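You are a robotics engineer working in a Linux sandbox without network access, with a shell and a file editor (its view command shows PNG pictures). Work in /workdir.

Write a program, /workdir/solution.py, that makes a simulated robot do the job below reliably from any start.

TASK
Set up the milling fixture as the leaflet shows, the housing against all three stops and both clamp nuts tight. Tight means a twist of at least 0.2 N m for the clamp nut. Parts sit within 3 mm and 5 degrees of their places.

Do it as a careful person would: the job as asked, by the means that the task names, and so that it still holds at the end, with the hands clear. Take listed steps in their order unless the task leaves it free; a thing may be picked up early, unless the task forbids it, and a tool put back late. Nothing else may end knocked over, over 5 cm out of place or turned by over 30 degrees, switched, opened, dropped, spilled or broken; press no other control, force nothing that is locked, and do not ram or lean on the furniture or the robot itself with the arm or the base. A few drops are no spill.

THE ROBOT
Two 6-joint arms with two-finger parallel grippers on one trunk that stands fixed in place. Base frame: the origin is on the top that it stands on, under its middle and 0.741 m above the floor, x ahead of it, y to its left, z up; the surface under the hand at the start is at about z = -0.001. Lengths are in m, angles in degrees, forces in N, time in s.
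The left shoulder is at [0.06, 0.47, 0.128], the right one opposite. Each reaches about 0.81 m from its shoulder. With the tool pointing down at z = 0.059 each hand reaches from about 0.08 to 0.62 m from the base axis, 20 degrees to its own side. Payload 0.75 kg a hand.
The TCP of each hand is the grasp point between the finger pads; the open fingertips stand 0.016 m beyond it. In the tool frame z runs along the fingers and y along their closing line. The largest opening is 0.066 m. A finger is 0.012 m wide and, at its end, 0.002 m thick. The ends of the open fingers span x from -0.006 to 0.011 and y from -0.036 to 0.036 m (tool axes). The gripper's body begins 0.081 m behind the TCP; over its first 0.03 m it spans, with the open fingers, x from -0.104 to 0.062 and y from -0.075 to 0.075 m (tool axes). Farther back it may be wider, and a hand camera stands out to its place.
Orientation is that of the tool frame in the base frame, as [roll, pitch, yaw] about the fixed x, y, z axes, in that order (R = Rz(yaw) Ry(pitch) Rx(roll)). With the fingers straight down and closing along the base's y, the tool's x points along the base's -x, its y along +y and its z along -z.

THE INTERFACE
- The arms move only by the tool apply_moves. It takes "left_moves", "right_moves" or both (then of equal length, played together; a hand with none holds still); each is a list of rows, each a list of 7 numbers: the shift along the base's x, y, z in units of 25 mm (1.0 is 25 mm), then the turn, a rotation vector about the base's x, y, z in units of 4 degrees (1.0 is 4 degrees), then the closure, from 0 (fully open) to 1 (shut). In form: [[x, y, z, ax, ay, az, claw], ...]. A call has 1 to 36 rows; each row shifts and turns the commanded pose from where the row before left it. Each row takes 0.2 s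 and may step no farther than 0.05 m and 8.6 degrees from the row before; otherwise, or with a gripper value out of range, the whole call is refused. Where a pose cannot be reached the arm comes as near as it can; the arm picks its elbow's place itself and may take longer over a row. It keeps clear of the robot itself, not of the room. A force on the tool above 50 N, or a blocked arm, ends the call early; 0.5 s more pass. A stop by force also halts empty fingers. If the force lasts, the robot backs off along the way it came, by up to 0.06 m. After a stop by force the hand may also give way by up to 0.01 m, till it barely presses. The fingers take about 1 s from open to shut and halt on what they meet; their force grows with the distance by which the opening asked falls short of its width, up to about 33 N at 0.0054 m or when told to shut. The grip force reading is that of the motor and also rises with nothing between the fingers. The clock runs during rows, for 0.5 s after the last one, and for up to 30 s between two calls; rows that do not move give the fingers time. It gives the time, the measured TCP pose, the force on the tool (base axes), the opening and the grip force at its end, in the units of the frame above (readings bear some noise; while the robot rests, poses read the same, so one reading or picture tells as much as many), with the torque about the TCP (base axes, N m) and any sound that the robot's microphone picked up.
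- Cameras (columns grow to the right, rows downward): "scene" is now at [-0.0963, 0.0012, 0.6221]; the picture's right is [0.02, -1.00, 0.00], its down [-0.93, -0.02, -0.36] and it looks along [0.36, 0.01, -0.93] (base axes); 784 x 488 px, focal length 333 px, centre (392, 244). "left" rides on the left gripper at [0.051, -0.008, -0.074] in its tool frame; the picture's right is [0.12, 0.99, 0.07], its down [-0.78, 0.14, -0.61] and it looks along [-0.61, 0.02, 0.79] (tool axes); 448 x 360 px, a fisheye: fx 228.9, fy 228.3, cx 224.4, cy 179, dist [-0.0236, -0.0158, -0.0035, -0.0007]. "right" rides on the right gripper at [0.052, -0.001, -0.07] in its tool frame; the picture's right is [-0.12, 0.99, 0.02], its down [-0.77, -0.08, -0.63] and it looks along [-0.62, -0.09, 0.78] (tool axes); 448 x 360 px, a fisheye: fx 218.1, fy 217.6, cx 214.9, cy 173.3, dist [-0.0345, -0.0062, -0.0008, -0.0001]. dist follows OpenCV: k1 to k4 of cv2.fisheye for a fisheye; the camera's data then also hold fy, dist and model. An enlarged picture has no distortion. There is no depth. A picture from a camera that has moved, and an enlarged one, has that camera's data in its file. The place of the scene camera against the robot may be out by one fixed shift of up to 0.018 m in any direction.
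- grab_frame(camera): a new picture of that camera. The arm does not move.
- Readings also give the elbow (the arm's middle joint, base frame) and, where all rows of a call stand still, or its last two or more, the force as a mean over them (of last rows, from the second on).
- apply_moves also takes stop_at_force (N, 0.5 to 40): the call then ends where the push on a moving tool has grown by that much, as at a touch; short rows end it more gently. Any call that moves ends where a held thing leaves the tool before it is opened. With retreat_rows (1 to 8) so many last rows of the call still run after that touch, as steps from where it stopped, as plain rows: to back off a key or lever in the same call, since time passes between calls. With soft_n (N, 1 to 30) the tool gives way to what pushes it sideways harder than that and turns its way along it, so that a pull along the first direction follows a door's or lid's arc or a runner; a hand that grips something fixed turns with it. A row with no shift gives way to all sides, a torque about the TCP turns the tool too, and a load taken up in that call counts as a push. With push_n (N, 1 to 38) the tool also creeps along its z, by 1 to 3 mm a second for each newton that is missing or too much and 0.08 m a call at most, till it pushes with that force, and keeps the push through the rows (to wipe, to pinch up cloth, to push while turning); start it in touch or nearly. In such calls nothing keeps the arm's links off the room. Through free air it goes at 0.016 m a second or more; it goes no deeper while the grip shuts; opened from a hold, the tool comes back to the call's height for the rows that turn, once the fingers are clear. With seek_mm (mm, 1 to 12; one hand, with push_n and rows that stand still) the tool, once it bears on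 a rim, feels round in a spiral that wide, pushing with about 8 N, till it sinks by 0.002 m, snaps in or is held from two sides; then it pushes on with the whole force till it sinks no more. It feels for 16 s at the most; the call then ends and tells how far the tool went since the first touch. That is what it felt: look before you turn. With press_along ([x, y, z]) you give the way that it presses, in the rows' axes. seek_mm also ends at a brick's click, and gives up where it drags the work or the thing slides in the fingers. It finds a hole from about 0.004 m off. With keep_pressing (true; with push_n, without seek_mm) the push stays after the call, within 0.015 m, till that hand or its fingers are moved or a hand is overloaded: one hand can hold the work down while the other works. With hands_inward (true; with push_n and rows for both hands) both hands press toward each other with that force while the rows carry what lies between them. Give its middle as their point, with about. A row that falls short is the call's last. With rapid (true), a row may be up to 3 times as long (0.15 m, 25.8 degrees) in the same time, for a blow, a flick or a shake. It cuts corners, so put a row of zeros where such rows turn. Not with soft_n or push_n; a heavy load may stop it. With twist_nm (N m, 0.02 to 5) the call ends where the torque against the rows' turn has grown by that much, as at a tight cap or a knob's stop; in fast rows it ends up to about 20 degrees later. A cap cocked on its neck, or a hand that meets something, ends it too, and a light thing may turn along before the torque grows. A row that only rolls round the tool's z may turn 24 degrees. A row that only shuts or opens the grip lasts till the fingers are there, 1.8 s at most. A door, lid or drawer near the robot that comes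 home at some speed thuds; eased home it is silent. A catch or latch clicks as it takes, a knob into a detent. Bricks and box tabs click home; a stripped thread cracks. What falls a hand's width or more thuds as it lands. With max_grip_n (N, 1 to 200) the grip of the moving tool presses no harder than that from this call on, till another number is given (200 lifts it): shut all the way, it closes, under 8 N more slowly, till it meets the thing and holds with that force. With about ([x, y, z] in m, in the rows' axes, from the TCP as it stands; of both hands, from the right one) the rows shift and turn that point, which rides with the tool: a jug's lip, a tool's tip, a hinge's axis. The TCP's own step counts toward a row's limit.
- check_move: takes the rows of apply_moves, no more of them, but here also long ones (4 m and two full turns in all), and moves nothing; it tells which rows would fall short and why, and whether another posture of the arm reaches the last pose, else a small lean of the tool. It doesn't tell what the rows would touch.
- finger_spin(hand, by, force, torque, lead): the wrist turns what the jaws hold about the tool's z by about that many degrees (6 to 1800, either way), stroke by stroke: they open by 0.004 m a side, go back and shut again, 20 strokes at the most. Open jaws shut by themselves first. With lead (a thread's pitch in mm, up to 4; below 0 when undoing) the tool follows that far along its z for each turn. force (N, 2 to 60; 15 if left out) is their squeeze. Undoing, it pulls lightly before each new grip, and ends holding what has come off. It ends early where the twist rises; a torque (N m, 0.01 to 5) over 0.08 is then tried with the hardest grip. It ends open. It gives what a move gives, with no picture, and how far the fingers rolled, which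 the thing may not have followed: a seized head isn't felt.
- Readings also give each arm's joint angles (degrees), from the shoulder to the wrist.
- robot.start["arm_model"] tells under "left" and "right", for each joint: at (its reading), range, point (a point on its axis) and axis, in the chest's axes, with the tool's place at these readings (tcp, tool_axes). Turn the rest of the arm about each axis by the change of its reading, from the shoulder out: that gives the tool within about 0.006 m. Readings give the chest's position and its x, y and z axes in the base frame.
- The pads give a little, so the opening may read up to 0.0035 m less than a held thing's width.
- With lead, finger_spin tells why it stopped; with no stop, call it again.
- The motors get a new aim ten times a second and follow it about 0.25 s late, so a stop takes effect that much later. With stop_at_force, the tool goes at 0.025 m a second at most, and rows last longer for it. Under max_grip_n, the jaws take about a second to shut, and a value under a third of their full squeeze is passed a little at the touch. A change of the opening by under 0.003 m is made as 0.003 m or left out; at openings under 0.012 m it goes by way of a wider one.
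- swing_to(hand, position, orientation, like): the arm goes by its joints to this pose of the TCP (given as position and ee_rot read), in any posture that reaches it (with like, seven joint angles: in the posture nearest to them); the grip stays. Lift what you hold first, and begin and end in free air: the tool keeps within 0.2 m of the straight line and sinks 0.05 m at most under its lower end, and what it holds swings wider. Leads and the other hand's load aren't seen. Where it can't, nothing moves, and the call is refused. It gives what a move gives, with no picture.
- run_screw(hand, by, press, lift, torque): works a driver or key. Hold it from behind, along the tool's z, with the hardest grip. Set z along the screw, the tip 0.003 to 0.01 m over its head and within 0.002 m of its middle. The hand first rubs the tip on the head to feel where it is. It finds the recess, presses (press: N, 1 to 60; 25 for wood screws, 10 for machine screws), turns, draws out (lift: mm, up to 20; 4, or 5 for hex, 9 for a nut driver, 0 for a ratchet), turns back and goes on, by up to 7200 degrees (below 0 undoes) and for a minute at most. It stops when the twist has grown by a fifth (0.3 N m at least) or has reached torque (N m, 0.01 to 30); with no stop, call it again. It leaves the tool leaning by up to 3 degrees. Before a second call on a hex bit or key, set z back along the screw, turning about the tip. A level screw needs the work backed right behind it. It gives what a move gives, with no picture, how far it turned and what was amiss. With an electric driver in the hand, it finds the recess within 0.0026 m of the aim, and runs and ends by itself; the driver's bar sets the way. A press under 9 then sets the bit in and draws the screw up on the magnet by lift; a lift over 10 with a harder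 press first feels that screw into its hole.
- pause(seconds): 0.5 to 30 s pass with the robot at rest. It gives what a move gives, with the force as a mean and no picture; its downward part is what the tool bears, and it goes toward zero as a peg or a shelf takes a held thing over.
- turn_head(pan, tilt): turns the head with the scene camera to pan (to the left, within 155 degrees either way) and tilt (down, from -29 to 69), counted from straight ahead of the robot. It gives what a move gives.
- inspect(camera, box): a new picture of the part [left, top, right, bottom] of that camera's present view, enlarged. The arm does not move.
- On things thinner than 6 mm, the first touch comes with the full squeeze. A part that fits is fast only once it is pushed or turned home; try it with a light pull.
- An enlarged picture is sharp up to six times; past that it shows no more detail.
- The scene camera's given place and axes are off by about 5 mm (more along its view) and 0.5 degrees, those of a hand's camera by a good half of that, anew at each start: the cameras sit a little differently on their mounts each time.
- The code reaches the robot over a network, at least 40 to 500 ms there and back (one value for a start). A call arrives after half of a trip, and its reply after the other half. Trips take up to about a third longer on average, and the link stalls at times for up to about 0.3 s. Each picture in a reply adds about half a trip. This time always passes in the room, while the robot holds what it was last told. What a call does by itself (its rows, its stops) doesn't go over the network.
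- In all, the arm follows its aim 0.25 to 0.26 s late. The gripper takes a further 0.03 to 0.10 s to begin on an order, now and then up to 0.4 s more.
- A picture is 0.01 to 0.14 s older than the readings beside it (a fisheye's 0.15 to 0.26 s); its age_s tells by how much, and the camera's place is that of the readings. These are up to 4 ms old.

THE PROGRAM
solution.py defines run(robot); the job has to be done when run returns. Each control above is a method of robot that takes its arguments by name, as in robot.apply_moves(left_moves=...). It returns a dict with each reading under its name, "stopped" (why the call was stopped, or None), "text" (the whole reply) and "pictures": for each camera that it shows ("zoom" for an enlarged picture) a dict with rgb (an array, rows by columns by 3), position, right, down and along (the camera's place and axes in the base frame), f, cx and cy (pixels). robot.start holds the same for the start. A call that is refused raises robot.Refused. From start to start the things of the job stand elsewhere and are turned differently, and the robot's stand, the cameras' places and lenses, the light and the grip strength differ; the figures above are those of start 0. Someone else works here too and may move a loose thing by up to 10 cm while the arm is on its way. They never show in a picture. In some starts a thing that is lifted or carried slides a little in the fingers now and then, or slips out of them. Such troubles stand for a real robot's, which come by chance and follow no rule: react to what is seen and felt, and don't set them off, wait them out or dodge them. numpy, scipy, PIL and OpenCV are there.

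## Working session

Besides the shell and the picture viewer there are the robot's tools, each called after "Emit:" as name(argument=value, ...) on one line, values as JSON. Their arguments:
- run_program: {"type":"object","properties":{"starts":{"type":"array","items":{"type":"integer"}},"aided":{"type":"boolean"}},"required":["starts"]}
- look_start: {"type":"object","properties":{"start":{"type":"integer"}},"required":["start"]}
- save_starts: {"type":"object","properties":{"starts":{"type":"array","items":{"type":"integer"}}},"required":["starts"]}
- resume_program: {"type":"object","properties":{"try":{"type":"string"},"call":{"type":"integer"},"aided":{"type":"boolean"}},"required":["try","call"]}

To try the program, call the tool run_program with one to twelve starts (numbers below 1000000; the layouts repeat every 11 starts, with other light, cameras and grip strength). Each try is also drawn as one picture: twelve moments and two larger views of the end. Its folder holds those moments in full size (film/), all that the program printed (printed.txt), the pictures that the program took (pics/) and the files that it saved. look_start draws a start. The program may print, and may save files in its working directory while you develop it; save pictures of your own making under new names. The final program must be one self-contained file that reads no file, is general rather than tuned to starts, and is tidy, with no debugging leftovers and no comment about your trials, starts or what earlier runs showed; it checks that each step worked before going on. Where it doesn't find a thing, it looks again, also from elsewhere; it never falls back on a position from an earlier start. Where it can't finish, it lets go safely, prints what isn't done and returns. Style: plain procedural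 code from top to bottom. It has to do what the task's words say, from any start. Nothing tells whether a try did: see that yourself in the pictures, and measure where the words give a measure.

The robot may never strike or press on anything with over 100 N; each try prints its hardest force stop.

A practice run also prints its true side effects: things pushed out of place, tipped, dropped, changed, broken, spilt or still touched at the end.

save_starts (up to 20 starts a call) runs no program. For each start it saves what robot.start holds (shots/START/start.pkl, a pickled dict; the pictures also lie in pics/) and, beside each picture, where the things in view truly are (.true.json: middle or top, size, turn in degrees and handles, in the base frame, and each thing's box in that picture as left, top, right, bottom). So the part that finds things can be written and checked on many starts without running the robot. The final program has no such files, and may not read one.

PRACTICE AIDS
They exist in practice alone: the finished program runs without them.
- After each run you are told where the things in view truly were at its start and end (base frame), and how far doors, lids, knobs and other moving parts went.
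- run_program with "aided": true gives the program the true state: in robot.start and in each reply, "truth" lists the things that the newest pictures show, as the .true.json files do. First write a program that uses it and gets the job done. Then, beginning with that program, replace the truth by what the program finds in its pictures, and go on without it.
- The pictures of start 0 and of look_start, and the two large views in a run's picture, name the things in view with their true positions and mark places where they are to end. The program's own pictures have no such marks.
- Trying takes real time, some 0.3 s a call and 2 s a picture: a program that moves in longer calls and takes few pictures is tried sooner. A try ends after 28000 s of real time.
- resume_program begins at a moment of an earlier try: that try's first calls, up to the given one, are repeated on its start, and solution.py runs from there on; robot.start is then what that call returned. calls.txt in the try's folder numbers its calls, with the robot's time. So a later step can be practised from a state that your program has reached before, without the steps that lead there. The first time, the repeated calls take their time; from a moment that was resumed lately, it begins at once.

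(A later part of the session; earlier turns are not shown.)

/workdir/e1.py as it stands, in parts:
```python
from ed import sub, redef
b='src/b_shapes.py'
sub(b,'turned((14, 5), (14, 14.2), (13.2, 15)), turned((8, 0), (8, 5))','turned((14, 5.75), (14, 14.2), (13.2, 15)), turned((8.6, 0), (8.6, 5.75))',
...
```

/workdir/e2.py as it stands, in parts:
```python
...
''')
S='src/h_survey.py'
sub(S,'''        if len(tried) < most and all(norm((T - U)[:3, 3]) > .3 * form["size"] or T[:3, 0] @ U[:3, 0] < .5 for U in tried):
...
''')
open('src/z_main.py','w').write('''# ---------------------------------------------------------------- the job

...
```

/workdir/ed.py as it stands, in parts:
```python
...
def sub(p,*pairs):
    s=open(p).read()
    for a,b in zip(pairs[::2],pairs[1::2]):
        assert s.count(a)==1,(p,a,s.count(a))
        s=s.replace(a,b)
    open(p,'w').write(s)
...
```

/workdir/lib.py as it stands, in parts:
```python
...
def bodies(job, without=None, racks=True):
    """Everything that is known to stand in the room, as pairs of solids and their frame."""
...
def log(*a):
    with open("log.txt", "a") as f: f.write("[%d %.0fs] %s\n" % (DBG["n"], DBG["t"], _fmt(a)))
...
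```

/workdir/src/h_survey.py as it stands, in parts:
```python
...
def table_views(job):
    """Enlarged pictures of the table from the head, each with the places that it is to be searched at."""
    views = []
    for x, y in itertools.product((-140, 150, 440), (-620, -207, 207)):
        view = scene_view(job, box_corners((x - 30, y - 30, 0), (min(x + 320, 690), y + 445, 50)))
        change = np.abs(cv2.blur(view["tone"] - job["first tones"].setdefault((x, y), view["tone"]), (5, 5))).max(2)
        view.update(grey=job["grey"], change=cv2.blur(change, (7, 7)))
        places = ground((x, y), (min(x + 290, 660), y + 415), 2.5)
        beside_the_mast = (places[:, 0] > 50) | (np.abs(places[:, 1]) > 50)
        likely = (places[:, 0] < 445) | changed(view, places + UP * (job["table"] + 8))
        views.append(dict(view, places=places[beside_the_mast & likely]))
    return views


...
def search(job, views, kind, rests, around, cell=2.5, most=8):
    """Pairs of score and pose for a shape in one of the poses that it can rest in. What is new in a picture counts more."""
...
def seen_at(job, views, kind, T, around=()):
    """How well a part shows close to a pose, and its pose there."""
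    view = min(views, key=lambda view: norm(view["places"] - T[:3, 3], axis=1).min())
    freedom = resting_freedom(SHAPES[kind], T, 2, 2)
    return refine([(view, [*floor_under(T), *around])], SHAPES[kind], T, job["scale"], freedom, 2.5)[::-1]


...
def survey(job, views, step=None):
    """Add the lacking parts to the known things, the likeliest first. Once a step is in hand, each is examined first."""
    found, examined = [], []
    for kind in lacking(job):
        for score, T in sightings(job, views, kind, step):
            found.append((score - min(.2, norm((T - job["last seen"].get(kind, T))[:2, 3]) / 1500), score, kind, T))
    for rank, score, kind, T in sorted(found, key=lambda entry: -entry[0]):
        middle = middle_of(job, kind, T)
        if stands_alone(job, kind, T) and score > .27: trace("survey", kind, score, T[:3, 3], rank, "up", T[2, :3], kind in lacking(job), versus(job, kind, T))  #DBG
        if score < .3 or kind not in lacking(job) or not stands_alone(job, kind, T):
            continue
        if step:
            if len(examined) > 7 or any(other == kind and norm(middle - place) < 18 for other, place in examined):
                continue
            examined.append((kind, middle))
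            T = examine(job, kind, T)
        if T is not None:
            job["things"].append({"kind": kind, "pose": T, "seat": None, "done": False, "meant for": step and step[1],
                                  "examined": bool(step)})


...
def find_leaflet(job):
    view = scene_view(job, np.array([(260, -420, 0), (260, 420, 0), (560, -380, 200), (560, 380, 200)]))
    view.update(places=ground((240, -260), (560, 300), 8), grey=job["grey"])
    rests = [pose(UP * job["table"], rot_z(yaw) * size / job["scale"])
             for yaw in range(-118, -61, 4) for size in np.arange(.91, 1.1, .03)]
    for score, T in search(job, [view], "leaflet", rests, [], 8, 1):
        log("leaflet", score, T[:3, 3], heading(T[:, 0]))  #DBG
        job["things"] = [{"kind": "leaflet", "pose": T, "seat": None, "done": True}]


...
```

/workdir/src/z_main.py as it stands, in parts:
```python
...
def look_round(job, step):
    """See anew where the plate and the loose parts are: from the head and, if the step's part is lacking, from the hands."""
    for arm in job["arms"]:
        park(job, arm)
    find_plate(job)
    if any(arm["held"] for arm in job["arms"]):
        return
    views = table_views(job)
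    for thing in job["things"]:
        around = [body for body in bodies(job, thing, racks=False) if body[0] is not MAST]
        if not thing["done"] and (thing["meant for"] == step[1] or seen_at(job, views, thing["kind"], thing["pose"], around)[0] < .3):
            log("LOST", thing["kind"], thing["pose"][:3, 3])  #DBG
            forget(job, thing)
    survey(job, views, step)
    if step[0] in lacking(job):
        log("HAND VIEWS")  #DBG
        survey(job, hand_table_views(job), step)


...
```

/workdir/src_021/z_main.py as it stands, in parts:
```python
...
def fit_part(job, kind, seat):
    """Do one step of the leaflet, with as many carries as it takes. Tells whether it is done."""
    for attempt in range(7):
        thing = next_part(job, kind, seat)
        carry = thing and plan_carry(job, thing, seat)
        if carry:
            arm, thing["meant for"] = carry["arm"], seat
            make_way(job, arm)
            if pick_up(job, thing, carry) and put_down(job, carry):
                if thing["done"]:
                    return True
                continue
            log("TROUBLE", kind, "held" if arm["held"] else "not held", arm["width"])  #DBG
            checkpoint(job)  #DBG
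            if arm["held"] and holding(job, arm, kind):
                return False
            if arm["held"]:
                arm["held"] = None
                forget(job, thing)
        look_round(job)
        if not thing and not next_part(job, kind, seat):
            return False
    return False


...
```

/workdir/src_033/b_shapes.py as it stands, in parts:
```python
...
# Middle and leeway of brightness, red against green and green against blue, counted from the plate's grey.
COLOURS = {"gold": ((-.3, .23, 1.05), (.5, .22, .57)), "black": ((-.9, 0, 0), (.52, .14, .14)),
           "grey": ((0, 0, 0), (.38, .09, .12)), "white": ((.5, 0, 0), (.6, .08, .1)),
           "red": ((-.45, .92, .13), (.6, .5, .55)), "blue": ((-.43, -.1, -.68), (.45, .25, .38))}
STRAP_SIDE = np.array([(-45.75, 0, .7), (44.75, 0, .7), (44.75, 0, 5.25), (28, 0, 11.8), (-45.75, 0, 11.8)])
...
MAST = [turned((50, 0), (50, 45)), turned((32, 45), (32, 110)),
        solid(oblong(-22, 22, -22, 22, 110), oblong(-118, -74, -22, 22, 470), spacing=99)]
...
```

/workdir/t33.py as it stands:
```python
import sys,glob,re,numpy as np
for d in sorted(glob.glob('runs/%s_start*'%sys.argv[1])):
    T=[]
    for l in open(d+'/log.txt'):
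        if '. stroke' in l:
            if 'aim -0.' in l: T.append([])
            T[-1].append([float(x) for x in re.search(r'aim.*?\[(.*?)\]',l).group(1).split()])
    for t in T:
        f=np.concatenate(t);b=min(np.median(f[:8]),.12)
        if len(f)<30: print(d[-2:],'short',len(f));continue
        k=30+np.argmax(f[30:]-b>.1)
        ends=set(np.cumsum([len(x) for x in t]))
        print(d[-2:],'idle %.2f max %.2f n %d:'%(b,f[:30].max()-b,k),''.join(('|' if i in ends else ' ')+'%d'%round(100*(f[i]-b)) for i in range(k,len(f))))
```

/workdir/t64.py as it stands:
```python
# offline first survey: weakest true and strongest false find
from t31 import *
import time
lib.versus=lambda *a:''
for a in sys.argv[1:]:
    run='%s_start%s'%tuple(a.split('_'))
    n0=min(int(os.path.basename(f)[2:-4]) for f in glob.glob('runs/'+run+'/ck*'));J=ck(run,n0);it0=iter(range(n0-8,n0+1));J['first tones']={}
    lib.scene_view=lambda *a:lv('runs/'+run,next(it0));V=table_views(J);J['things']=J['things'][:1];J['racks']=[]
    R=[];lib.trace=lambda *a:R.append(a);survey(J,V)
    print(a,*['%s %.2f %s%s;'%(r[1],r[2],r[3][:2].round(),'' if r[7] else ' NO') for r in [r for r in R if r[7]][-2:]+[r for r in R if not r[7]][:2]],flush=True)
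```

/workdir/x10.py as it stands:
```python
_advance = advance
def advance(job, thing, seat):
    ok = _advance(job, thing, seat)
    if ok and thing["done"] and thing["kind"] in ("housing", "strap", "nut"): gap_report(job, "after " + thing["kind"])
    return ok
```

```bash
cd /workdir && python3 - <<'E'
from ed import sub
sub('src/b_shapes.py','"gold": ((-.3, .23, 1.05), (.5, .22, .57))','"gold": ((-.33, .23, 1), (.45, .22, .65))','"red": ((-.45, .92, .13), (.6, .5, .55))','"red": ((-.6, 1.15, .4), (.7, .7, 1.2))')
sub('src/z_main.py','''        if not thing["done"] and (thing["meant for"] == step[1] or seen_at(job, views, thing["kind"], thing["pose"], around)[0] < .3):
''','''        if thing["done"]:
            continue
        if thing["meant for"] == step[1] or seen_at(job, views, thing["kind"], thing["pose"], around)[0] < .3:
''','''    for thing in job["things"]:
        around = [body for body in bodies(job, thing, racks=False) if body[0] is not MAST]
        if thing["done"]:
            continue
''','''    for thing in [thing for thing in job["things"] if not thing["done"]]:
        around = [body for body in bodies(job, thing, racks=False) if body[0] is not MAST]
''')
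sub('src/h_survey.py','for rank, score, kind, T in sorted(found','for _, score, kind, T in sorted(found','T[:3, 3], rank, "up"','T[:3, 3], _, "up"','for score, T in search(job, [view], "leaflet"','for _, T in search(job, [view], "leaflet"','log("leaflet", score,','log("leaflet", _,')
E
python3 build.py --final && python3 chk.py; python3 build.py x10.py; time (python3 t64.py 033_{25..35} > o1.txt & python3 t64.py 034_{36..46} > o2.txt; wait); cat o1.txt o2.txt
```

```text
solid shadows {'sides'}
cuboid shadows {'z0', 'z1'}
watch shadows {'sides'}
examine shadows {'sides'}
run undefined {'refusal'}
unused globals {'run', '_'}
long lines []
033_25 rest pad 0.48 [184. 244.]; rest pad 0.45 [184. 293.]; strap 0.46 [-139. -536.] NO; strap 0.40 [ -75. -351.] NO;
033_26 rest pad 0.57 [170. 325.]; rest pad 0.50 [173. 278.]; setting block 0.44 [383. -63.] NO; strap 0.39 [-113. -367.] NO;
033_27 rest pad 0.51 [142. 272.]; rest pad 0.48 [154. 321.]; strap 0.58 [-116. -370.] NO; strap 0.41 [-131.   52.] NO;
033_28 rest pad 0.51 [150. 269.]; heel post 0.47 [ 378. -230.]; strap 0.47 [-112. -370.] NO; rest pad 0.28 [287. 290.] NO;
033_29 setting block 0.56 [ 308. -478.]; housing 0.55 [ 143. -316.]; strap 0.51 [-113. -370.] NO; strap 0.46 [-115. -370.] NO;
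033_30 heel post 0.52 [ 321. -257.]; rest pad 0.52 [174. 301.]; setting block 0.31 [429. -97.] NO; strap 0.31 [317. 385.] NO;
033_31 heel post 0.52 [ 312. -180.]; rest pad 0.48 [218. 296.]; strap 0.51 [-112. -370.] NO; strap 0.49 [-113. -370.] NO;
033_32 rest pad 0.58 [195. 320.]; rest pad 0.47 [200. 267.]; setting block 0.38 [ 417. -120.] NO; heel post 0.30 [413.  43.] NO;
033_33 housing 0.56 [ 184. -215.]; rest pad 0.56 [217. 248.]; setting block 0.41 [320. -26.] NO; strap 0.40 [-124.   50.] NO;
033_34 rest pad 0.52 [155. 303.]; heel post 0.48 [ 373. -179.]; strap 0.38 [-131.  -51.] NO; strap 0.37 [-132.  -52.] NO;
033_35 rest pad 0.59 [185. 264.]; rest pad 0.58 [115. 245.]; strap 0.43 [-112. -372.] NO; strap 0.37 [ 156. -405.] NO;
034_36 rest pad 0.54 [ 63. 254.]; rest pad 0.49 [184. 294.]; strap 0.45 [-140. -535.] NO; strap 0.42 [-140. -528.] NO;
034_37 housing 0.56 [ 188. -242.]; rest pad 0.55 [173. 279.]; setting block 0.42 [383. -62.] NO; strap 0.41 [-112. -367.] NO;
034_38 rest pad 0.47 [154. 321.]; rest pad 0.47 [141. 271.]; strap 0.49 [-117. -371.] NO; strap 0.44 [-138.   50.] NO;
034_39 heel post 0.54 [ 326. -189.]; rest pad 0.48 [160. 233.]; strap 0.36 [-141.  526.] NO; strap 0.34 [-141.  435.] NO;
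034_40 heel post 0.59 [ 319. -412.]; rest pad 0.54 [342. 198.]; setting block 0.31 [432. -80.] NO; rest pad 0.31 [ 45. 187.] NO;
034_41 heel post 0.56 [ 321. -204.]; heel post 0.53 [ 321. -257.]; setting block 0.32 [427. -95.] NO; heel post 0.31 [433. -45.] NO;
034_42 housing 0.56 [ 200. -307.]; heel post 0.50 [ 311. -180.]; strap 0.52 [-112. -370.] NO; strap 0.48 [-114. -370.] NO;
034_43 housing 0.55 [ 260. -284.]; rest pad 0.48 [200. 266.]; setting block 0.34 [ 416. -121.] NO; stop pin 0.31 [ 62. 259.] NO;
034_44 rest pad 0.49 [132. 336.]; rest pad 0.48 [217. 248.]; strap 0.47 [-116. -369.] NO; setting block 0.35 [320. -26.] NO;
034_45 housing 0.56 [ 196. -267.]; rest pad 0.50 [155. 304.]; setting block 0.32 [427.  28.] NO; heel post 0.32 [424.  80.] NO;
034_46 rest pad 0.59 [115. 246.]; housing 0.55 [ 161. -277.]; strap 0.34 [-111. -370.] NO; rest pad 0.31 [ 88. 306.] NO;
real	1m45.165s
user	3m27.112s
sys	0m0.917s
```

```bash
cd /workdir && python3 - <<'E'
from ed import sub
sub('src/h_survey.py','likely = (places[:, 0] < 445) | changed','likely = (np.abs(places[:, 0] - 175) < 270) | changed')
E
python3 build.py x10.py; cat resume.txt; grep -n "def restore" -A12 src/dbg.py; cat src/i_plan.py
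```

```text
026_start21 569
024_start22 294
34:def restore(job):
35-    robot = job["robot"]; DBG["job"] = job
36-    if "arm_model" in robot.start and robot.start.get("t", 0) == 0: return False
37-    me = os.getcwd().split("start")[-1].split("_")[0]
38-    run, n = [l.split() for l in open("/workdir/resume.txt") if l.split()[0].endswith("start" + me)][-1]
39-    job.update(pickle.load(open("/workdir/runs/%s/ck%s.pkl" % (run, n), "rb"))); DBG["n"] = int(n)
40-    job.setdefault("last seen", {}); [t.setdefault("examined", False) for t in job["things"]]
41-    for a in job["arms"]: a["robot"] = robot; a.setdefault("grey", job["grey"])
42-    if os.path.exists("/workdir/runs/%s/tones.pkl" % run): job["first tones"] = pickle.load(open("/workdir/runs/%s/tones.pkl" % run, "rb"))
43-    return True
44-TRUE_NAMES = {"housing": "bearing housing", "strap": "strap clamp", "nut": "clamp nut"}
45-def versus(job, kind, T):
46-    p = apply(T, SHAPES[kind]["middle"] * job["scale"]); c = truth(TRUE_NAMES.get(kind, kind))
# ---------------------------------------------------------------- choosing grips and ways

# Leans of the hand against a part's axis, and the further ones that serve to raise a fallen part.
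LEANS = [0, -12, 12, -24, 24, -36, 36]
SLANTS = [side * lean for lean in (41, 49, 60, 75, 90, 105, 120, 131, 139, 160) for side in (-1, 1)] + [180]


def lifted_off(job, arm, T, pull):
    """Poses that lead from T up over everything on the table, and by the given distance toward an easy reach."""
    rise = max(0, job["table"] + (150 if arm["held"] else 125) - apply(T, FINGERTIPS)[2])
    straight = rise
    while straight > 0 and leeway(arm, shifted(T, UP * straight), 35) < 0:
        straight -= 10
    inward = (arm["shoulder"] - T[:3, 3]) * [1, 1, 0]
    return [shifted(T, UP * max(straight, 0)), shifted(T, UP * rise + unit(inward) * np.clip(norm(inward) - 290, -pull, pull))]


def clear_way(job, arm, goal):
    """The poses on the plainest way to a goal that keeps the hand clear of everything."""
    here, around = tool_pose(arm), bodies(job)
    width = max(arm["width"], WIDEST * (1 - arm["claw"]))

    def room(T):
        return min(hand_gaps(job, T, width, around).min(), 10 * leeway(arm, T, 35) + 25)

    enough, best = min(14, room(here) - 1, room(goal) - 1), (-np.inf, None)
    for pulls in sorted(itertools.product((0, 50, 120, 200), repeat=2), key=sum):
        way = [here, *lifted_off(job, arm, here, pulls[0]), *lifted_off(job, arm, goal, pulls[1])[::-1], goal]
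        way = [b for a, b in zip([pose()] + way, way) if np.abs(a - b).max() > .01]
        least = min((room(T) for a, b in zip(way, way[1:]) for T in route(arm, a, b, 30)), default=enough)
        best = max(best, (least, way), key=lambda entry: entry[0])
        if least >= enough:
            break
    if pulls != (0, 0): trace("travel", pulls, best[0], enough)  #DBG
    return best[1][1:-1]


def travel(job, arm, goal):
    """Take the hand to a pose; where the arm falls short, plan anew from there. Tells whether it arrived."""
    for _ in range(3):
        if move(arm, clear_way(job, arm, goal), 40) and move(arm, [goal], 20, rest=2):
            return True
        if arm["reply"]["stopped"]:
            break
    return False


def park(job, arm):
    if norm((tool_pose(arm) - parking_pose(arm))[:3, 3]) > 40:
        travel(job, arm, parking_pose(arm))


def grip_pose(job, kind, along, lean):
    """The tool in an upright part's frame, closing along its y and leaning about that line."""
    height = SHAPES[kind]["grip_height"] * job["scale"] + 5 * (np.cos(lean * DEG) + abs(np.sin(lean * DEG)))
    return pose((along * job["scale"], 0, height), rot_y(180 + lean)) @ pose(-PADS)


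def grips_on(job, kind, fallen):
    """The tool's poses in a part's frame. A fallen part may be taken from all round its waist, and crosswise too."""
    form = SHAPES[kind]
    grips = [grip_pose(job, kind, along, lean) for along in form["grips"] for lean in LEANS]
    turns = [rot_y(180 + lean) for lean in SLANTS]
    turns += [turn @ rot_y(lean) for turn in form["crosswise"] for lean in ([0] if form["round"] else LEANS + SLANTS)]
    for turn in turns if fallen else []:
        height = form["middle"][2] if abs(turn[2, 1]) > .5 else form["waist"]
        grips.append(pose(UP * (height * job["scale"] - 2 * turn[2, 2]), turn) @ pose(-PADS - 2 * UP))
    return grips + [grip @ pose(2 * FINGERTIPS * [1, 0, 0], rot_z(180)) for grip in grips if not form["round"]]


def opening(span, spare):
    return min(WIDEST, span + spare)


def awkwardness(job, arm, T, width, around):
    """What speaks against working at a tool pose: a stretched or folded arm, and things close to the hand."""
    if min(leeway(arm, T), leeway(arm, shifted(T, UP * 45))) < 0:
        return np.inf
    q, gaps = joints_for(arm, T), hand_gaps(job, T, width, around)
    if gaps.min() < 0:
        return np.inf
    failures = sum(norm(to_vector(inv(T) @ U)) < 25 for U in job["failed"])
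    return ((np.maximum(0, 12 - gaps) ** 2).sum() / 25 + (max(0, 55 - q[2]) / 15) ** 2 + (max(0, q[2] - 140) / 6) ** 2
            + (q[5] / 150) ** 4 + (q[3] / 40) ** 2 + (max(0, 55 - elbow_room(arm, q)) / 8) ** 2 + 6 * failures)


def holds(job, thing, seat, grips):
    """The ways in which either hand can hold a part at a seat or, with no seat given, where it is."""
    form, T, ways = SHAPES[thing["kind"]], seat_pose(job, seat) if seat else thing["pose"], []
    around = bodies_near(job, thing, T)
    spins = [T @ pose(rotation=rot_z(spin)) for spin in range(0, 360, 15 if form["round"] else 360)]
    for arm, (number, grip), held in itertools.product(job["arms"], enumerate(grips), spins):
        tool = held @ grip
        if abs(tool[2, 1]) > .3 or tool[2, 2] > -.55:
            continue
        span = np.ptp(form["corners"] @ grip[:3, 1]) * job["scale"]
        cost = (awkwardness(job, arm, tool, opening(span, 12), around) + (angle_between(tool[:3, 2], -UP) / 22) ** 2
                + (tool[2, 1] / .12) ** 2 + (apply(grip, PADS)[0] / 12) ** 2 + 6 * abs(grip[2, 1]))
        if cost < np.inf:
            ways.append({"cost": cost, "arm": arm, "seat": seat, "pose": held, "grip": grip, "span": span,
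                         "manner": (arm["side"], number)})
    return ways


def make_way(job, arm):
    for other in job["arms"]:
        if other is not arm:
            park(job, other)


def cramped(job, hold):
    """Ask the robot, once, whether the arm meets its own body at a hold or close to it. Gives that as a cost."""
    if "cramped" not in hold:
        arm, T = hold["arm"], hold["pose"] @ hold["grip"]
        make_way(job, arm)
        inward = unit((arm["shoulder"] - T[:3, 3]) * [1, 1, 0])
        high, *low = (joints_for(arm, shifted(T, step)) for step in (60 * UP, 40 * UP, -3 * UP, 9 * inward - 6 * UP))
        rows = rows_for(arm, [forward(arm, q - sag(q)) for q in (*np.linspace(arm["joints"], high, 5)[1:], *low)])
        short = arm["robot"].check_move(**{arm["side"] + "_moves": rows})["text"].split("(")[0]
        hold["cramped"] = np.inf if str(len(rows) - 1) in short else 15 * (str(len(rows)) in short)
        if hold["cramped"]: trace("refused", hold["cramped"], T[:3, 3], joints_for(arm, T).round(), short[26:])  #DBG
    return hold["cramped"]


def best_carry(job, starts, ends):
    """The least awkward pair of holds, at the start and at the end, with the same hand and grip."""
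    pairs = [(a["cost"] + b["cost"], a, b) for a in starts for b in ends if a["manner"] == b["manner"]]
    best = {"cost": np.inf}
    for cost, a, b in sorted(pairs, key=lambda pair: pair[0]):
        for hold in (a, b):
            cost += cramped(job, hold) if cost < best["cost"] else 0
        if cost < best["cost"]:
            best = {"cost": cost, "arm": a["arm"], "grip": a["grip"], "seat": b["seat"], "from": a, "to": b}
    return best


def stroke_holds(job, thing, seat):
    """The nearer hand's holds on a nut at its seat, in the order of the longest clockwise stroke that it has room for."""
    def roll(hold):
        return joints_for(arm, hold["pose"] @ hold["grip"])[5]

    arm = min(job["arms"], key=lambda arm: norm(arm["shoulder"] - seat_pose(job, seat)[:3, 3]))
    free = sorted((hold for hold in holds(job, thing, seat, [grip_pose(job, "nut", 0, 0)])
                   if hold["arm"] is arm and abs(roll(hold)) < 160 and cramped(job, hold) < np.inf), key=roll)
    return list(max(np.split(free, np.flatnonzero(np.diff([roll(hold) for hold in free]) > 20) + 1), key=len))


def free_spots(job, thing, y):
    """A few places on the table near the given y that have room for a part, in the plate's frame."""
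    spots = ground((60, y - 160), (380, y + 161), 12) + UP * (job["table"] + 5)
    rim = (spots[:, None] + np.r_[ring(SHAPES[thing["kind"]]["size"] / 2, 0)[::2], [[0, 0, 0]]]).reshape(-1, 3)
    room = np.min([distances(rim, *body) for body in bodies(job, thing)], axis=0).reshape(len(spots), -1).min(1)
    drawback = np.abs(spots[:, 1] - y) / 8 + np.abs(spots[:, 0] - 200) / 20 - room
    chosen = []
    for spot in spots[room > 0][np.argsort(drawback[room > 0])]:
        if len(chosen) < 4 and all(norm(spot - other) > 45 for other in chosen):
            chosen.append(spot)
    return [apply(inv(job["plate"]), spot)[:2] / job["scale"] for spot in chosen]


def stopovers(job, thing):
    """Seats at which a part can be left for another grip or the other hand; a fallen one may be laid down anew."""
    kind, form = thing["kind"], SHAPES[thing["kind"]]
    seats = [(*hole, 0) for hole in HOLES[10:] if form["round"] and form["pegged"]]
    spots, tumbles = free_spots(job, thing, 0), [(0, 0)]
    if not upright(thing["pose"]):
        spots += free_spots(job, thing, 190 * np.sign(thing["pose"][1, 3]))
        tumbles += [tumble for tumble in form["tumbles"] if tumble[0] % 90 == 0]
    for spot, tumble in itertools.product(spots, tumbles):
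        yaws = range(0, 360, 45 if shows_turn(form, tumbled(*tumble)) else 360)
        seats += [(*spot, resting_height(kind, tumble) - PLATE_HEIGHT, yaw, *tumble) for yaw in yaws]
    return [seat for seat in seats if all(other["seat"] != seat for other in job["things"])]


def by_stopovers(job, thing, grips, ends):
    """The holds at all stopovers, each with the cost of the best way on from there to one of the ends."""
    stops = {seat: holds(job, thing, seat, grips) for seat in stopovers(job, thing)}
    between = []
    for _ in range(3):
        togo = {hold["manner"]: hold["cost"] for hold in sorted(ends + between, key=lambda hold: -hold["cost"])}
        between = []
        for seat, ways in stops.items():
            onward = min((hold["cost"] + togo.get(hold["manner"], np.inf) for hold in ways), default=np.inf)
            on_its_pegs = SHAPES[thing["kind"]]["pegged"] and seat[4:] == (0, 0)
            between += [dict(hold, cost=hold["cost"] + onward + 5 + 20 * on_its_pegs) for hold in ways]
    return between


def plan_carry(job, thing, seat):
    """The next carry that takes a part toward its seat, straight or by stopovers; None if there is none."""
    grips = grips_on(job, thing["kind"], not upright(thing["pose"]))
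    starts = [arm["hold"] for arm in job["arms"] if arm["held"] is thing] or holds(job, thing, None, grips)
    stroke = stroke_holds(job, thing, seat) if thing["kind"] == "nut" else []
    ends = stroke[:max(1, len(stroke) - 14)] if thing["kind"] == "nut" else holds(job, thing, seat, grips)
    best = best_carry(job, starts, ends)
    if starts and best["cost"] > 30:
        best = best_carry(job, starts, ends + by_stopovers(job, thing, grips, ends))
    if best["cost"] == np.inf:
        log("NO PLAN", thing["kind"], len(starts), len(ends), thing["pose"][:3, 3], "up", thing["pose"][2, :3])  #DBG
        return None
    back = inv(seat_pose(job, best["seat"]))
    log("plan", thing["kind"], thing["pose"][:3, 3].round(), "up", thing["pose"][2, :3].round(1), "->", np.round(best["seat"]), best["from"]["manner"], "lean %.0f" % angle_between(best["grip"][:3, 2], -UP), "span %.0f" % best["from"]["span"], "cost", best["cost"], *[joints_for(best["arm"], best[k]["pose"] @ best["grip"]).round() for k in ("from", "to")])  #DBG
    return dict(best, spin=back @ best["to"]["pose"], stroke=[back @ hold["pose"] for hold in stroke])


def plan_push(job, thing):
    """The stroke of the shut fingertips that best takes a part toward more room; None if there is none."""
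    arm, around = job["arms"][int(thing["pose"][1, 3] < 0)], bodies_near(job, thing, thing["pose"])
    corners = apply(thing["pose"], SHAPES[thing["kind"]]["corners"] * job["scale"])
    middle, pushes = middle_of(job, thing["kind"], thing["pose"]), []
    for way in ring(1, 0)[::2]:
        room = [min(distances(corners + way * length, *body).min() for body in around) for length in (0, 15, 30, 45)]
        gain = room[-1] + min(norm((middle + way * 45 - arm["shoulder"])[:2]), 220)
        rear = corners[corners @ way < (corners @ way).min() + 3].mean(0)
        tip = np.r_[(rear - 9 * way)[:2], middle[2] - 2]
        if min(room) < min(room[0], 0) - 1.5 or norm((tip - arm["shoulder"])[:2]) < 135:
            continue
        for roll, lean, turn in itertools.product((-25, 0, 25), (-35, 0, 35), (0, 90, 180, 270)):
            start = pose(tip, rot_z(heading(way)) @ rot_x(roll) @ rot_y(180 + lean) @ rot_z(turn)) @ pose(-FINGERTIPS)
            if awkwardness(job, arm, start, 2, around) < np.inf:
                cost = np.mean([awkwardness(job, arm, shifted(start, way * length), 2, around) for length in (0, 25, 50)])
                pushes.append({"cost": cost + abs(np.cross(rear - middle, way)[2]) - gain, "arm": arm, "pose": start,
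                               "grip": pose(), "way": way * 50})
    pushes.sort(key=lambda push: push["cost"])
    return next((push for push in pushes[:30] if push["cost"] < np.inf and not cramped(job, push)), None)
```

Emit:
run_program(starts=[39,44])

```text
start 39: the program ran to its end; ended at 1253 s after 971 calls; force stops 0; side effects: none; picture: runs/036_start39/film.png
truly, at the start (base frame, m): fixture plate middle [0.209, -0.04, 0.045], turned -84.0 degrees; rest pad middle [0.148, 0.27, 0.02], turned -76.0 degrees; rest pad middle [0.181, 0.228, 0.02], turned 142.0 degrees; rest pad middle [0.213, 0.186, 0.02], turned 120.0 degrees; stop pin middle [0.317, 0.28, 0.028], turned -25.0 degrees; stop pin middle [0.322, 0.227, 0.028], turned 53.0 degrees; stop pin middle [0.327, 0.174, 0.028], turned 173.0 degrees; heel post middle [0.381, -0.225, 0.036], turned 82.0 degrees; heel post middle [0.387, -0.278, 0.036], turned 54.0 degrees; setting block middle [0.395, -0.353, 0.029], turned 96.0 degrees; bearing housing middle [0.305, -0.32, 0.015], turned -78.0 degrees; strap clamp middle [0.189, -0.3, 0.006], turned -103.0 degrees; strap clamp middle [0.212, -0.42, 0.006], turned -29.0 degrees; clamp nut middle [0.036, 0.19, 0.007], turned -98.0 degrees; clamp nut middle [0.071, 0.116, 0.007], turned -106.0 degrees; stop block middle [0.322, 0.227, 0.01], turned -85.0 degrees
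truly, at the end (base frame, m): fixture plate middle [0.209, -0.04, 0.045], turned -84.0 degrees; rest pad middle [0.186, -0.001, 0.022], turned -177.0 degrees; rest pad middle [0.224, 0.002, 0.022], turned 132.0 degrees; rest pad middle [0.213, -0.08, 0.022], turned 110.0 degrees; stop pin middle [0.18, 0.022, 0.03], turned -34.0 degrees; stop pin middle [0.246, 0.001, 0.03], turned 88.0 degrees; stop pin middle [0.253, -0.072, 0.03], turned 177.0 degrees; heel post middle [0.196, 0.086, 0.038], turned 157.0 degrees; heel post middle [0.221, -0.165, 0.038], turned 122.0 degrees; setting block middle [0.167, -0.132, 0.031], turned -84.0 degrees; bearing housing middle [0.21, -0.039, 0.051], turned -84.0 degrees; strap clamp middle [0.201, 0.048, 0.074], turned -84.0 degrees; strap clamp middle [0.218, -0.128, 0.074], turned 95.0 degrees; clamp nut middle [0.2, 0.047, 0.088], turned -34.0 degrees; clamp nut middle [0.218, -0.127, 0.088], turned 71.0 degrees; heel block middle [0.385, -0.301, 0.01], turned -84.0 degrees

start 44: the program ran to its end; ended at 1339 s after 1071 calls; force stops 0; side effects: none; picture: runs/036_start44/film.png
truly, at the start (base frame, m): fixture plate middle [0.202, 0.007, 0.04], turned -85.0 degrees; rest pad middle [0.136, 0.337, 0.018], turned 147.0 degrees; rest pad middle [0.221, 0.249, 0.018], turned -45.0 degrees; rest pad middle [0.116, 0.243, 0.018], turned 106.0 degrees; stop pin middle [0.217, 0.344, 0.024], turned -6.0 degrees; stop pin middle [0.219, 0.297, 0.024], turned -167.0 degrees; stop pin middle [0.126, 0.29, 0.024], turned 90.0 degrees; heel post middle [0.309, -0.182, 0.032], turned 157.0 degrees; heel post middle [0.312, -0.23, 0.032], turned 26.0 degrees; setting block middle [0.316, -0.297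, 0.025], turned 93.0 degrees; bearing housing middle [0.186, -0.215, 0.013], turned -73.0 degrees; strap clamp middle [0.059, -0.222, 0.005], turned -77.0 degrees; strap clamp middle [0.192, -0.346, 0.005], turned -121.0 degrees; clamp nut middle [0.035, 0.28, 0.006], turned -123.0 degrees; clamp nut middle [0.039, 0.124, 0.006], turned -87.0 degrees; leaflet middle [0.437, 0.117, 0.135], turned -96.0 degrees
truly, at the end (base frame, m): fixture plate middle [0.202, 0.007, 0.04], turned -85.0 degrees; rest pad middle [0.181, 0.042, 0.02], turned 91.0 degrees; rest pad middle [0.216, 0.045, 0.02], turned -24.0 degrees; rest pad middle [0.205, -0.03, 0.02], turned 142.0 degrees; stop pin middle [0.176, 0.063, 0.027], turned 157.0 degrees; stop pin middle [0.236, 0.043, 0.026], turned -137.0 degrees; stop pin middle [0.241, -0.023, 0.026], turned 125.0 degrees; heel post middle [0.192, 0.119, 0.034], turned -167.0 degrees; heel post middle [0.211, -0.106, 0.034], turned 76.0 degrees; setting block middle [0.162, -0.076, 0.027], turned -85.0 degrees; bearing housing middle [0.202, 0.008, 0.046], turned -85.0 degrees; strap clamp middle [0.195, 0.085, 0.066], turned -84.0 degrees; strap clamp middle [0.208, -0.072, 0.066], turned 95.0 degrees; clamp nut middle [0.195, 0.085, 0.079], turned -136.0 degrees; clamp nut middle [0.208, -0.072, 0.079], turned 136.0 degrees; stop block middle [0.216, 0.299, 0.009], turned -88.0 degrees
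```

```bash
cd /workdir && ls runs | tail -8; cat ev.sh; bash ev.sh 036; grep -h "STOP" runs/036_*/log.txt | cut -c1-200 | head -30; python3 t33.py 036
```

```text
034_start41
034_start42
034_start43
034_start44
034_start45
034_start46
036_start39
036_start44
# usage: ev.sh RUN [width]
for d in runs/$1_start*; do echo "== $d"; grep -h "TROUBLE\|MISSED\|STOP\|SWUNG\|HEARD\|PLATE\|not settled\|END\|Error\|LOST\|TWIN\|NO PLAN\|HAND VIEWS\|DROP HOOK" $d/log.txt | sed 's/; the commanded pose is now the measured one//; s/ (\(left\|right\) hand)//; s/stopped in //' | tr -s ' ' | cut -c1-${2:-130}; done
== runs/036_start39
[966 1240s] END real 1773.79 open 0 strap 0.63 [-0. 0.4 -0.2] strap 0.68 [ 0.7 0.2 -0.2] housing 0.65 [-0.3 0.3 0.1]
[970 1247s] END gaps 970 -0.68(0.5)[0.4 0. ] 0.17(0.6)[ 0.9 -0.1] 0.30(0.7)[-0.6 -0.2] H [-0.5 0.8 -0.7] 0.63 0.79
== runs/036_start44
[271 281s] STOP left row 4: the held thing left the tool [-0.7 1.1 -2.3]
[271 281s] TROUBLE stop pin [(True, 0.0), (False, 66.10000000000001)]
[478 530s] MISSED 1 13.29
[650 726s] TROUBLE nut [(False, 40.9), (False, 65.9)]
[1064 1322s] END real 1836.11 open 0 strap 0.67 [0.3 0.3 0.1] strap 0.67 [ 0.5 -0.4 0.8] housing 0.69 [-0.3 0.1 -0. ]
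[1070 1332s] END gaps 1070 -1.50(0.5)[ 0.7 -0.5] -0.59(0.5)[ 0.3 -0.6] -1.01(0.7)[ 0.1 -0.2] H [-1. 1. -0.9] 0.47 0.75
[271 281s] STOP left stopped in row 4 (left hand): the held thing left the tool; the commanded pose is now the measured one [-0.7  1.1 -2.3]
39 idle 0.07 max 0.04 n 45:  20 34 7 24 30 10 26
39 idle 0.09 max 0.05 n 44:  11 23 25 30 8 20 32|6 22
44 idle 0.07 max 0.04 n 46:  35 25 26 34 19 28
44 idle 0.06 max 0.07 n 48:  26|36 34 26 28
```

View /workdir/runs/036_start39/film.png

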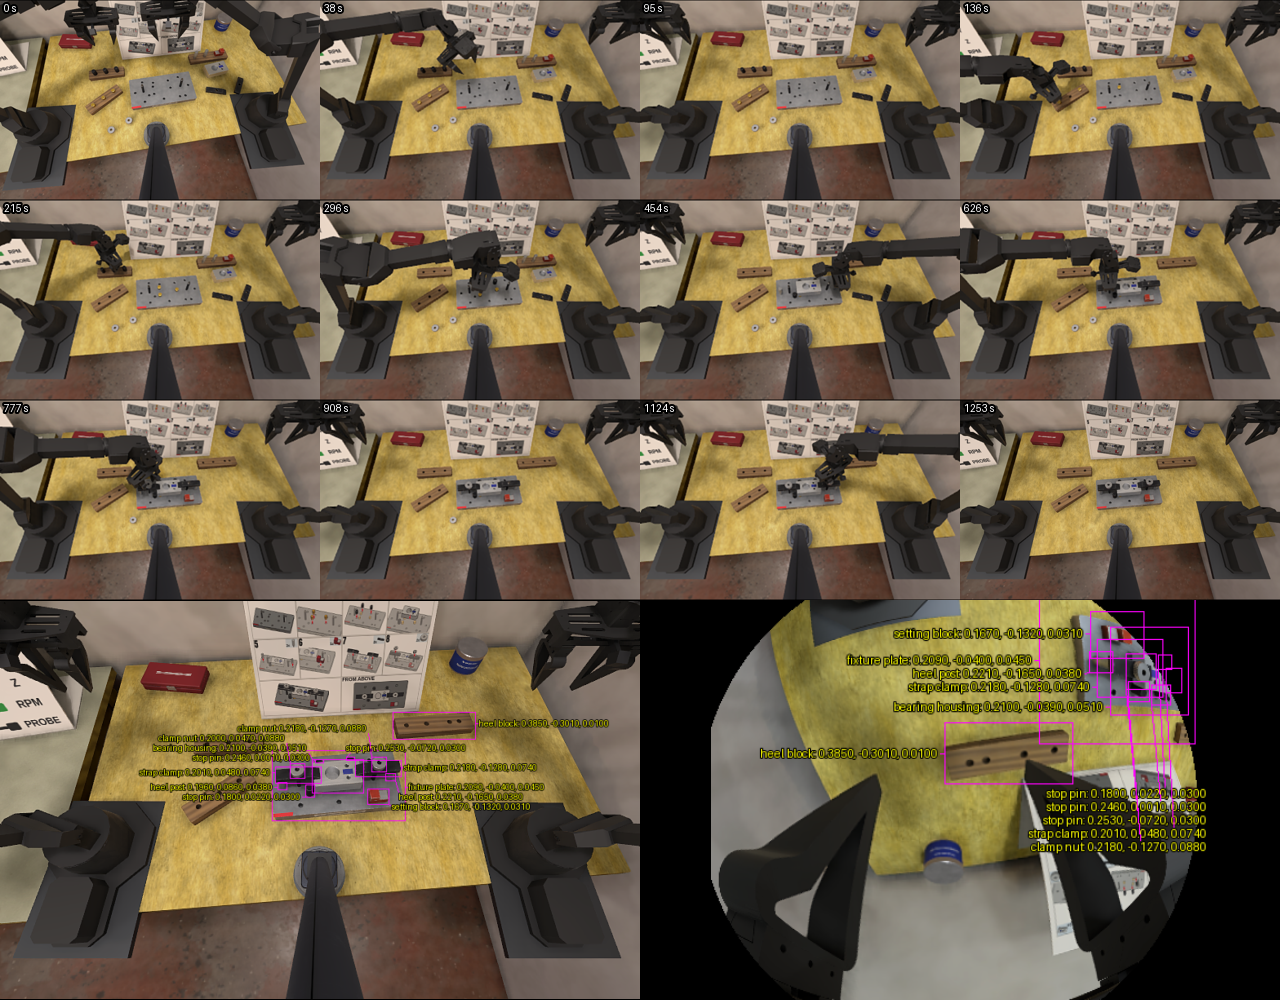

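View /workdir/runs/036_start44/film.png

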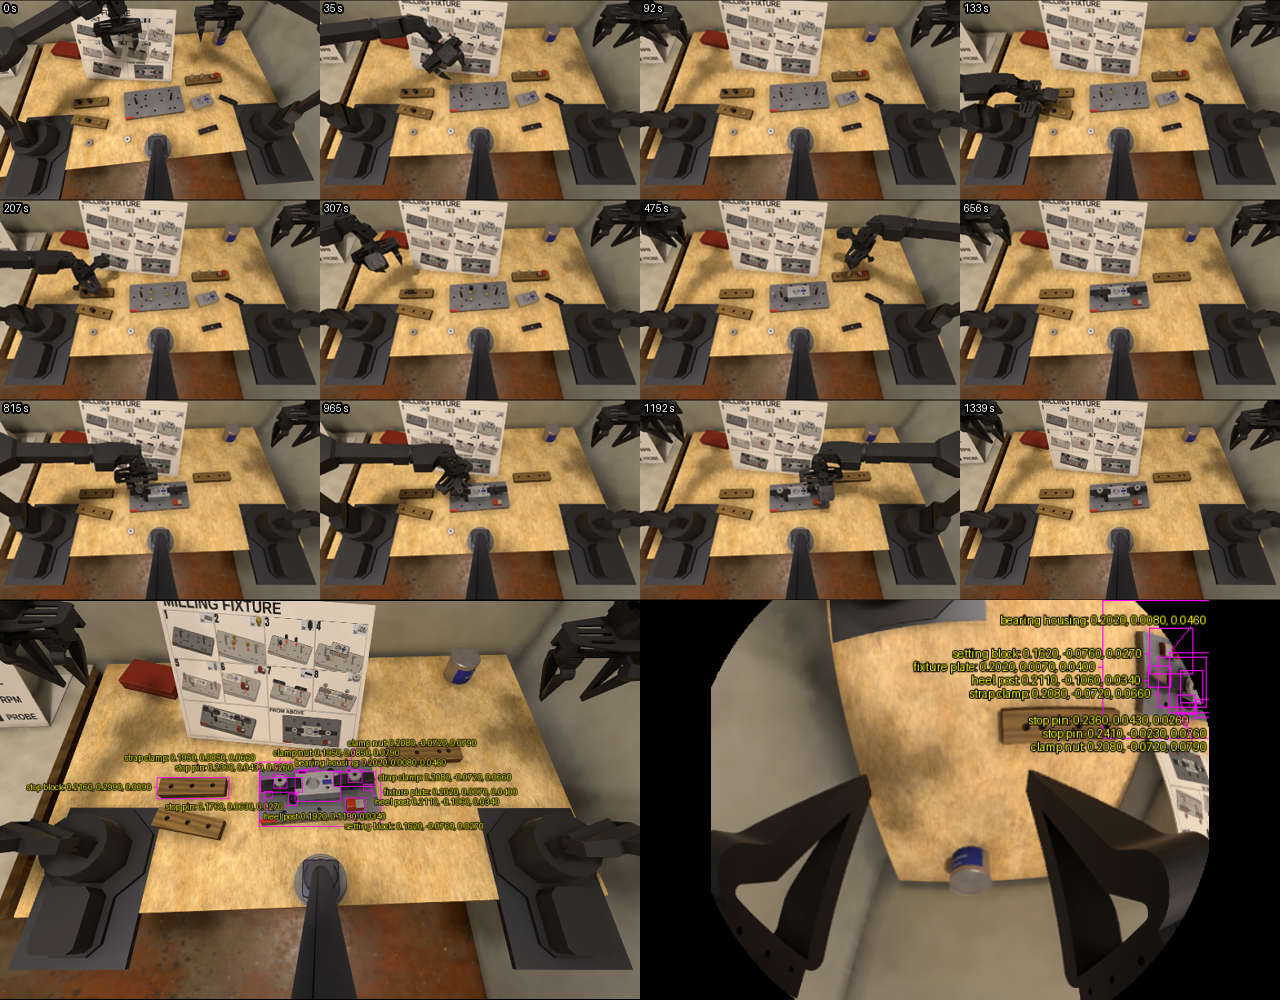

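```bash
cd /workdir; python3 lg.py 036_44 640-680 w170; cat t33.py; cat src/l_nut.py; grep -h "twist\|tight" runs/036_*/log.txt | tail -40 | cut -c1-150
```

```text
== 036_44
647 plan nut [32. 280. -1.] up [0. 0. 1.] -> [-82 0 61 0] ('left', 0) lean 0 span 27 cost 3.51 [-99. -2. 138. 2. 44. -2.] [-71. 25. 86. 2. 69. -55.]
650 look nut 0.04 [8.48 -8.63 -0.01] 0.00 
650 TROUBLE nut [(False, 40.9), (False, 65.9)]
653 plate from the head 0.68 [0.87 -1.56 0. ]
662 . survey nut 0.85 [51.53 199.38 -1.18] 0.79 up [0. 0. 1.] True 
668 EXAMINE nut [51.53 199.38 6.03] [665, 668] 
668 . fit 65.74 0.63 [51.81 198.89 6.26] up [-0.01 -0. 1. ] 
668 . fit 64.60 0.62 [51.88 198.88 6.21] up [0. 0. 1.] 
668 . fit 64.58 0.62 [51.87 198.88 6.21] up [0. 0. 1.] 
668 . survey nut 0.51 [242.16 -66.64 20.97] 0.31 up [0. 0. 1.] False 
668 . survey nut 0.39 [192.58 17.17 61.56] 0.19 up [0. 0. 1.] False 
668 . survey nut 0.37 [194.28 -4.38 75.02] 0.17 up [-1. 0. 0.] False 
668 . survey nut 0.33 [206.27 -13.05 61.56] 0.13 up [0. 0. 1.] False 
668 . survey nut 0.28 [216.73 41.14 61.56] 0.08 up [0. 0. 1.] False 
668 . survey nut 0.27 [222.07 -24.41 61.56] 0.07 up [0. 0. 1.] False 
668 . survey nut 0.27 [197.52 -14.11 75.02] 0.07 up [-1. 0. 0.] False 
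668 checkpoint 668
import sys,glob,re,numpy as np
for d in sorted(glob.glob('runs/%s_start*'%sys.argv[1])):
    T=[]
    for l in open(d+'/log.txt'):
        if '. stroke' in l:
            if 'aim -0.' in l: T.append([])
            T[-1].append([float(x) for x in re.search(r'aim.*?\[(.*?)\]',l).group(1).split()])
    for t in T:
        f=np.concatenate(t);b=min(np.median(f[:8]),.12)
        if len(f)<30: print(d[-2:],'short',len(f));continue
        k=30+np.argmax(f[30:]-b>.1)
        ends=set(np.cumsum([len(x) for x in t]))
        print(d[-2:],'idle %.2f max %.2f n %d:'%(b,f[:30].max()-b,k),''.join(('|' if i in ends else ' ')+'%d'%round(100*(f[i]-b)) for i in range(k,len(f))))
# ---------------------------------------------------------------- the nuts

def stroke_from_here(job, carry, height):
    """Tool poses that turn the held nut clockwise as far as there is room, down its thread from a height over the seat."""
    arm, seat = carry["arm"], seat_pose(job, carry["seat"])
    goals = [seat @ spin @ arm["grip"] for spin in carry["stroke"]]
    rolls = [joints_for(arm, T)[5] - arm["joints"][5] for T in goals]
    return [shifted(T, UP * (height - PITCH * job["scale"] * roll / 360)) for T, roll in zip(goals, rolls) if roll > 5]


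def start_nut(job, carry):
    """Turn the nut that rests on its stud and try it with a light pull. Tells whether its thread took."""
    arm, seat = carry["arm"], seat_pose(job, carry["seat"])
    move(arm, stroke_from_here(job, carry, held_height(arm, seat) - 2.5), touching=True, twist_nm=MOST_TWIST)
    here, height = tool_pose(arm), held_height(arm, seat)
    for rise in (1, 2.5, 4, 5.5):
        move(arm, [shifted(here, UP * rise)], touching=True)
        trace("pull", held_height(arm, seat), arm["force"], near_truth(seat))  #DBG
        if held_height(arm, seat) > height + 1.5:
            log("MISSED nut", height)  #DBG
            return not move(arm, [shifted(here, UP * 12)], 3, rest=1, stop_at_force=18)
        if rise > 2 and arm["force"][2] < -10:
            break
    return True


def grip_anew(job, carry, height):
    """Open, turn back and take the nut again. Tells whether the hand holds it."""
    arm, seat = carry["arm"], seat_pose(job, carry["seat"])
    move(arm, [shifted(tool_pose(arm), UP * .5)], touching=True)
    set_opening(arm, opening(arm["hold"]["span"], 14))
    arm["grip"] = shifted(grip_pose(job, "nut", 0, 0), UP * 2)
    goals = [shifted(seat @ spin @ arm["grip"], UP * height) for spin in carry["stroke"]]
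    move(arm, [shifted(T, UP) for T in goals[:0:-1] if joints_for(arm, T)[5] < arm["joints"][5]] + goals[:1], rest=1)
    settle(arm, goals[0], (1.2, 1.4))
    set_opening(arm, 0)
    return holding(arm)


def tighten(job, nut, carry):
    """Run the nut down, in short bites once it bears, till it has stood the twist several times. Tells whether that is over."""
    def gained():
        return np.array(twists) - min(np.median(twists[:9]), .12)

    arm, seat = carry["arm"], seat_pose(job, carry["seat"])
    twists, tight = job["twists"].setdefault(carry["seat"], [0.0]), False
    for _ in range(30):
        height = -min(NUT_TRAVEL, PITCH * (.4 + len(twists) / 8.4)) * job["scale"]
        if tight or len(twists) > 120 or not grip_anew(job, carry, height):
            break
        goals = stroke_from_here(job, carry, held_height(arm, seat))
        offs = []  #DBG
        while goals and not tight:
            count = 1 if gained()[-2:].max() > TIGHT / 2 else 3
            free = move(arm, goals[:count], touching=True, twist_nm=MOST_TWIST)
            stalled = "torque grew" in (arm["reply"]["stopped"] or "")
            twists.append(MOST_TWIST if stalled else arm["reply"][arm["side"] + "_torque"][2])
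            tight = (gained() > TIGHT).sum() >= 5 or (gained()[-2:] > 2 * TIGHT).all()
            astray = norm((tool_pose(arm) @ inv(arm["grip"]) - seat)[:2, 3])
            offs.append(astray)  #DBG
            goals = goals[count:] if free and astray < (2.5 if gained()[-1] > TIGHT / 2 else 4) else []
        trace("stroke", len(twists), "aim %.1f" % height, held_height(arm, seat), np.array(twists[-len(offs):]), np.round(offs, 1), near_truth(seat))  #DBG
    let_go(job, arm, "nut")
    nut["pose"] = shifted(seat, UP * height)
    if len(twists) > 120:
        print("Not done: the fingers slip on a nut before its twist is surely reached.")
    return tight or len(twists) > 120
```

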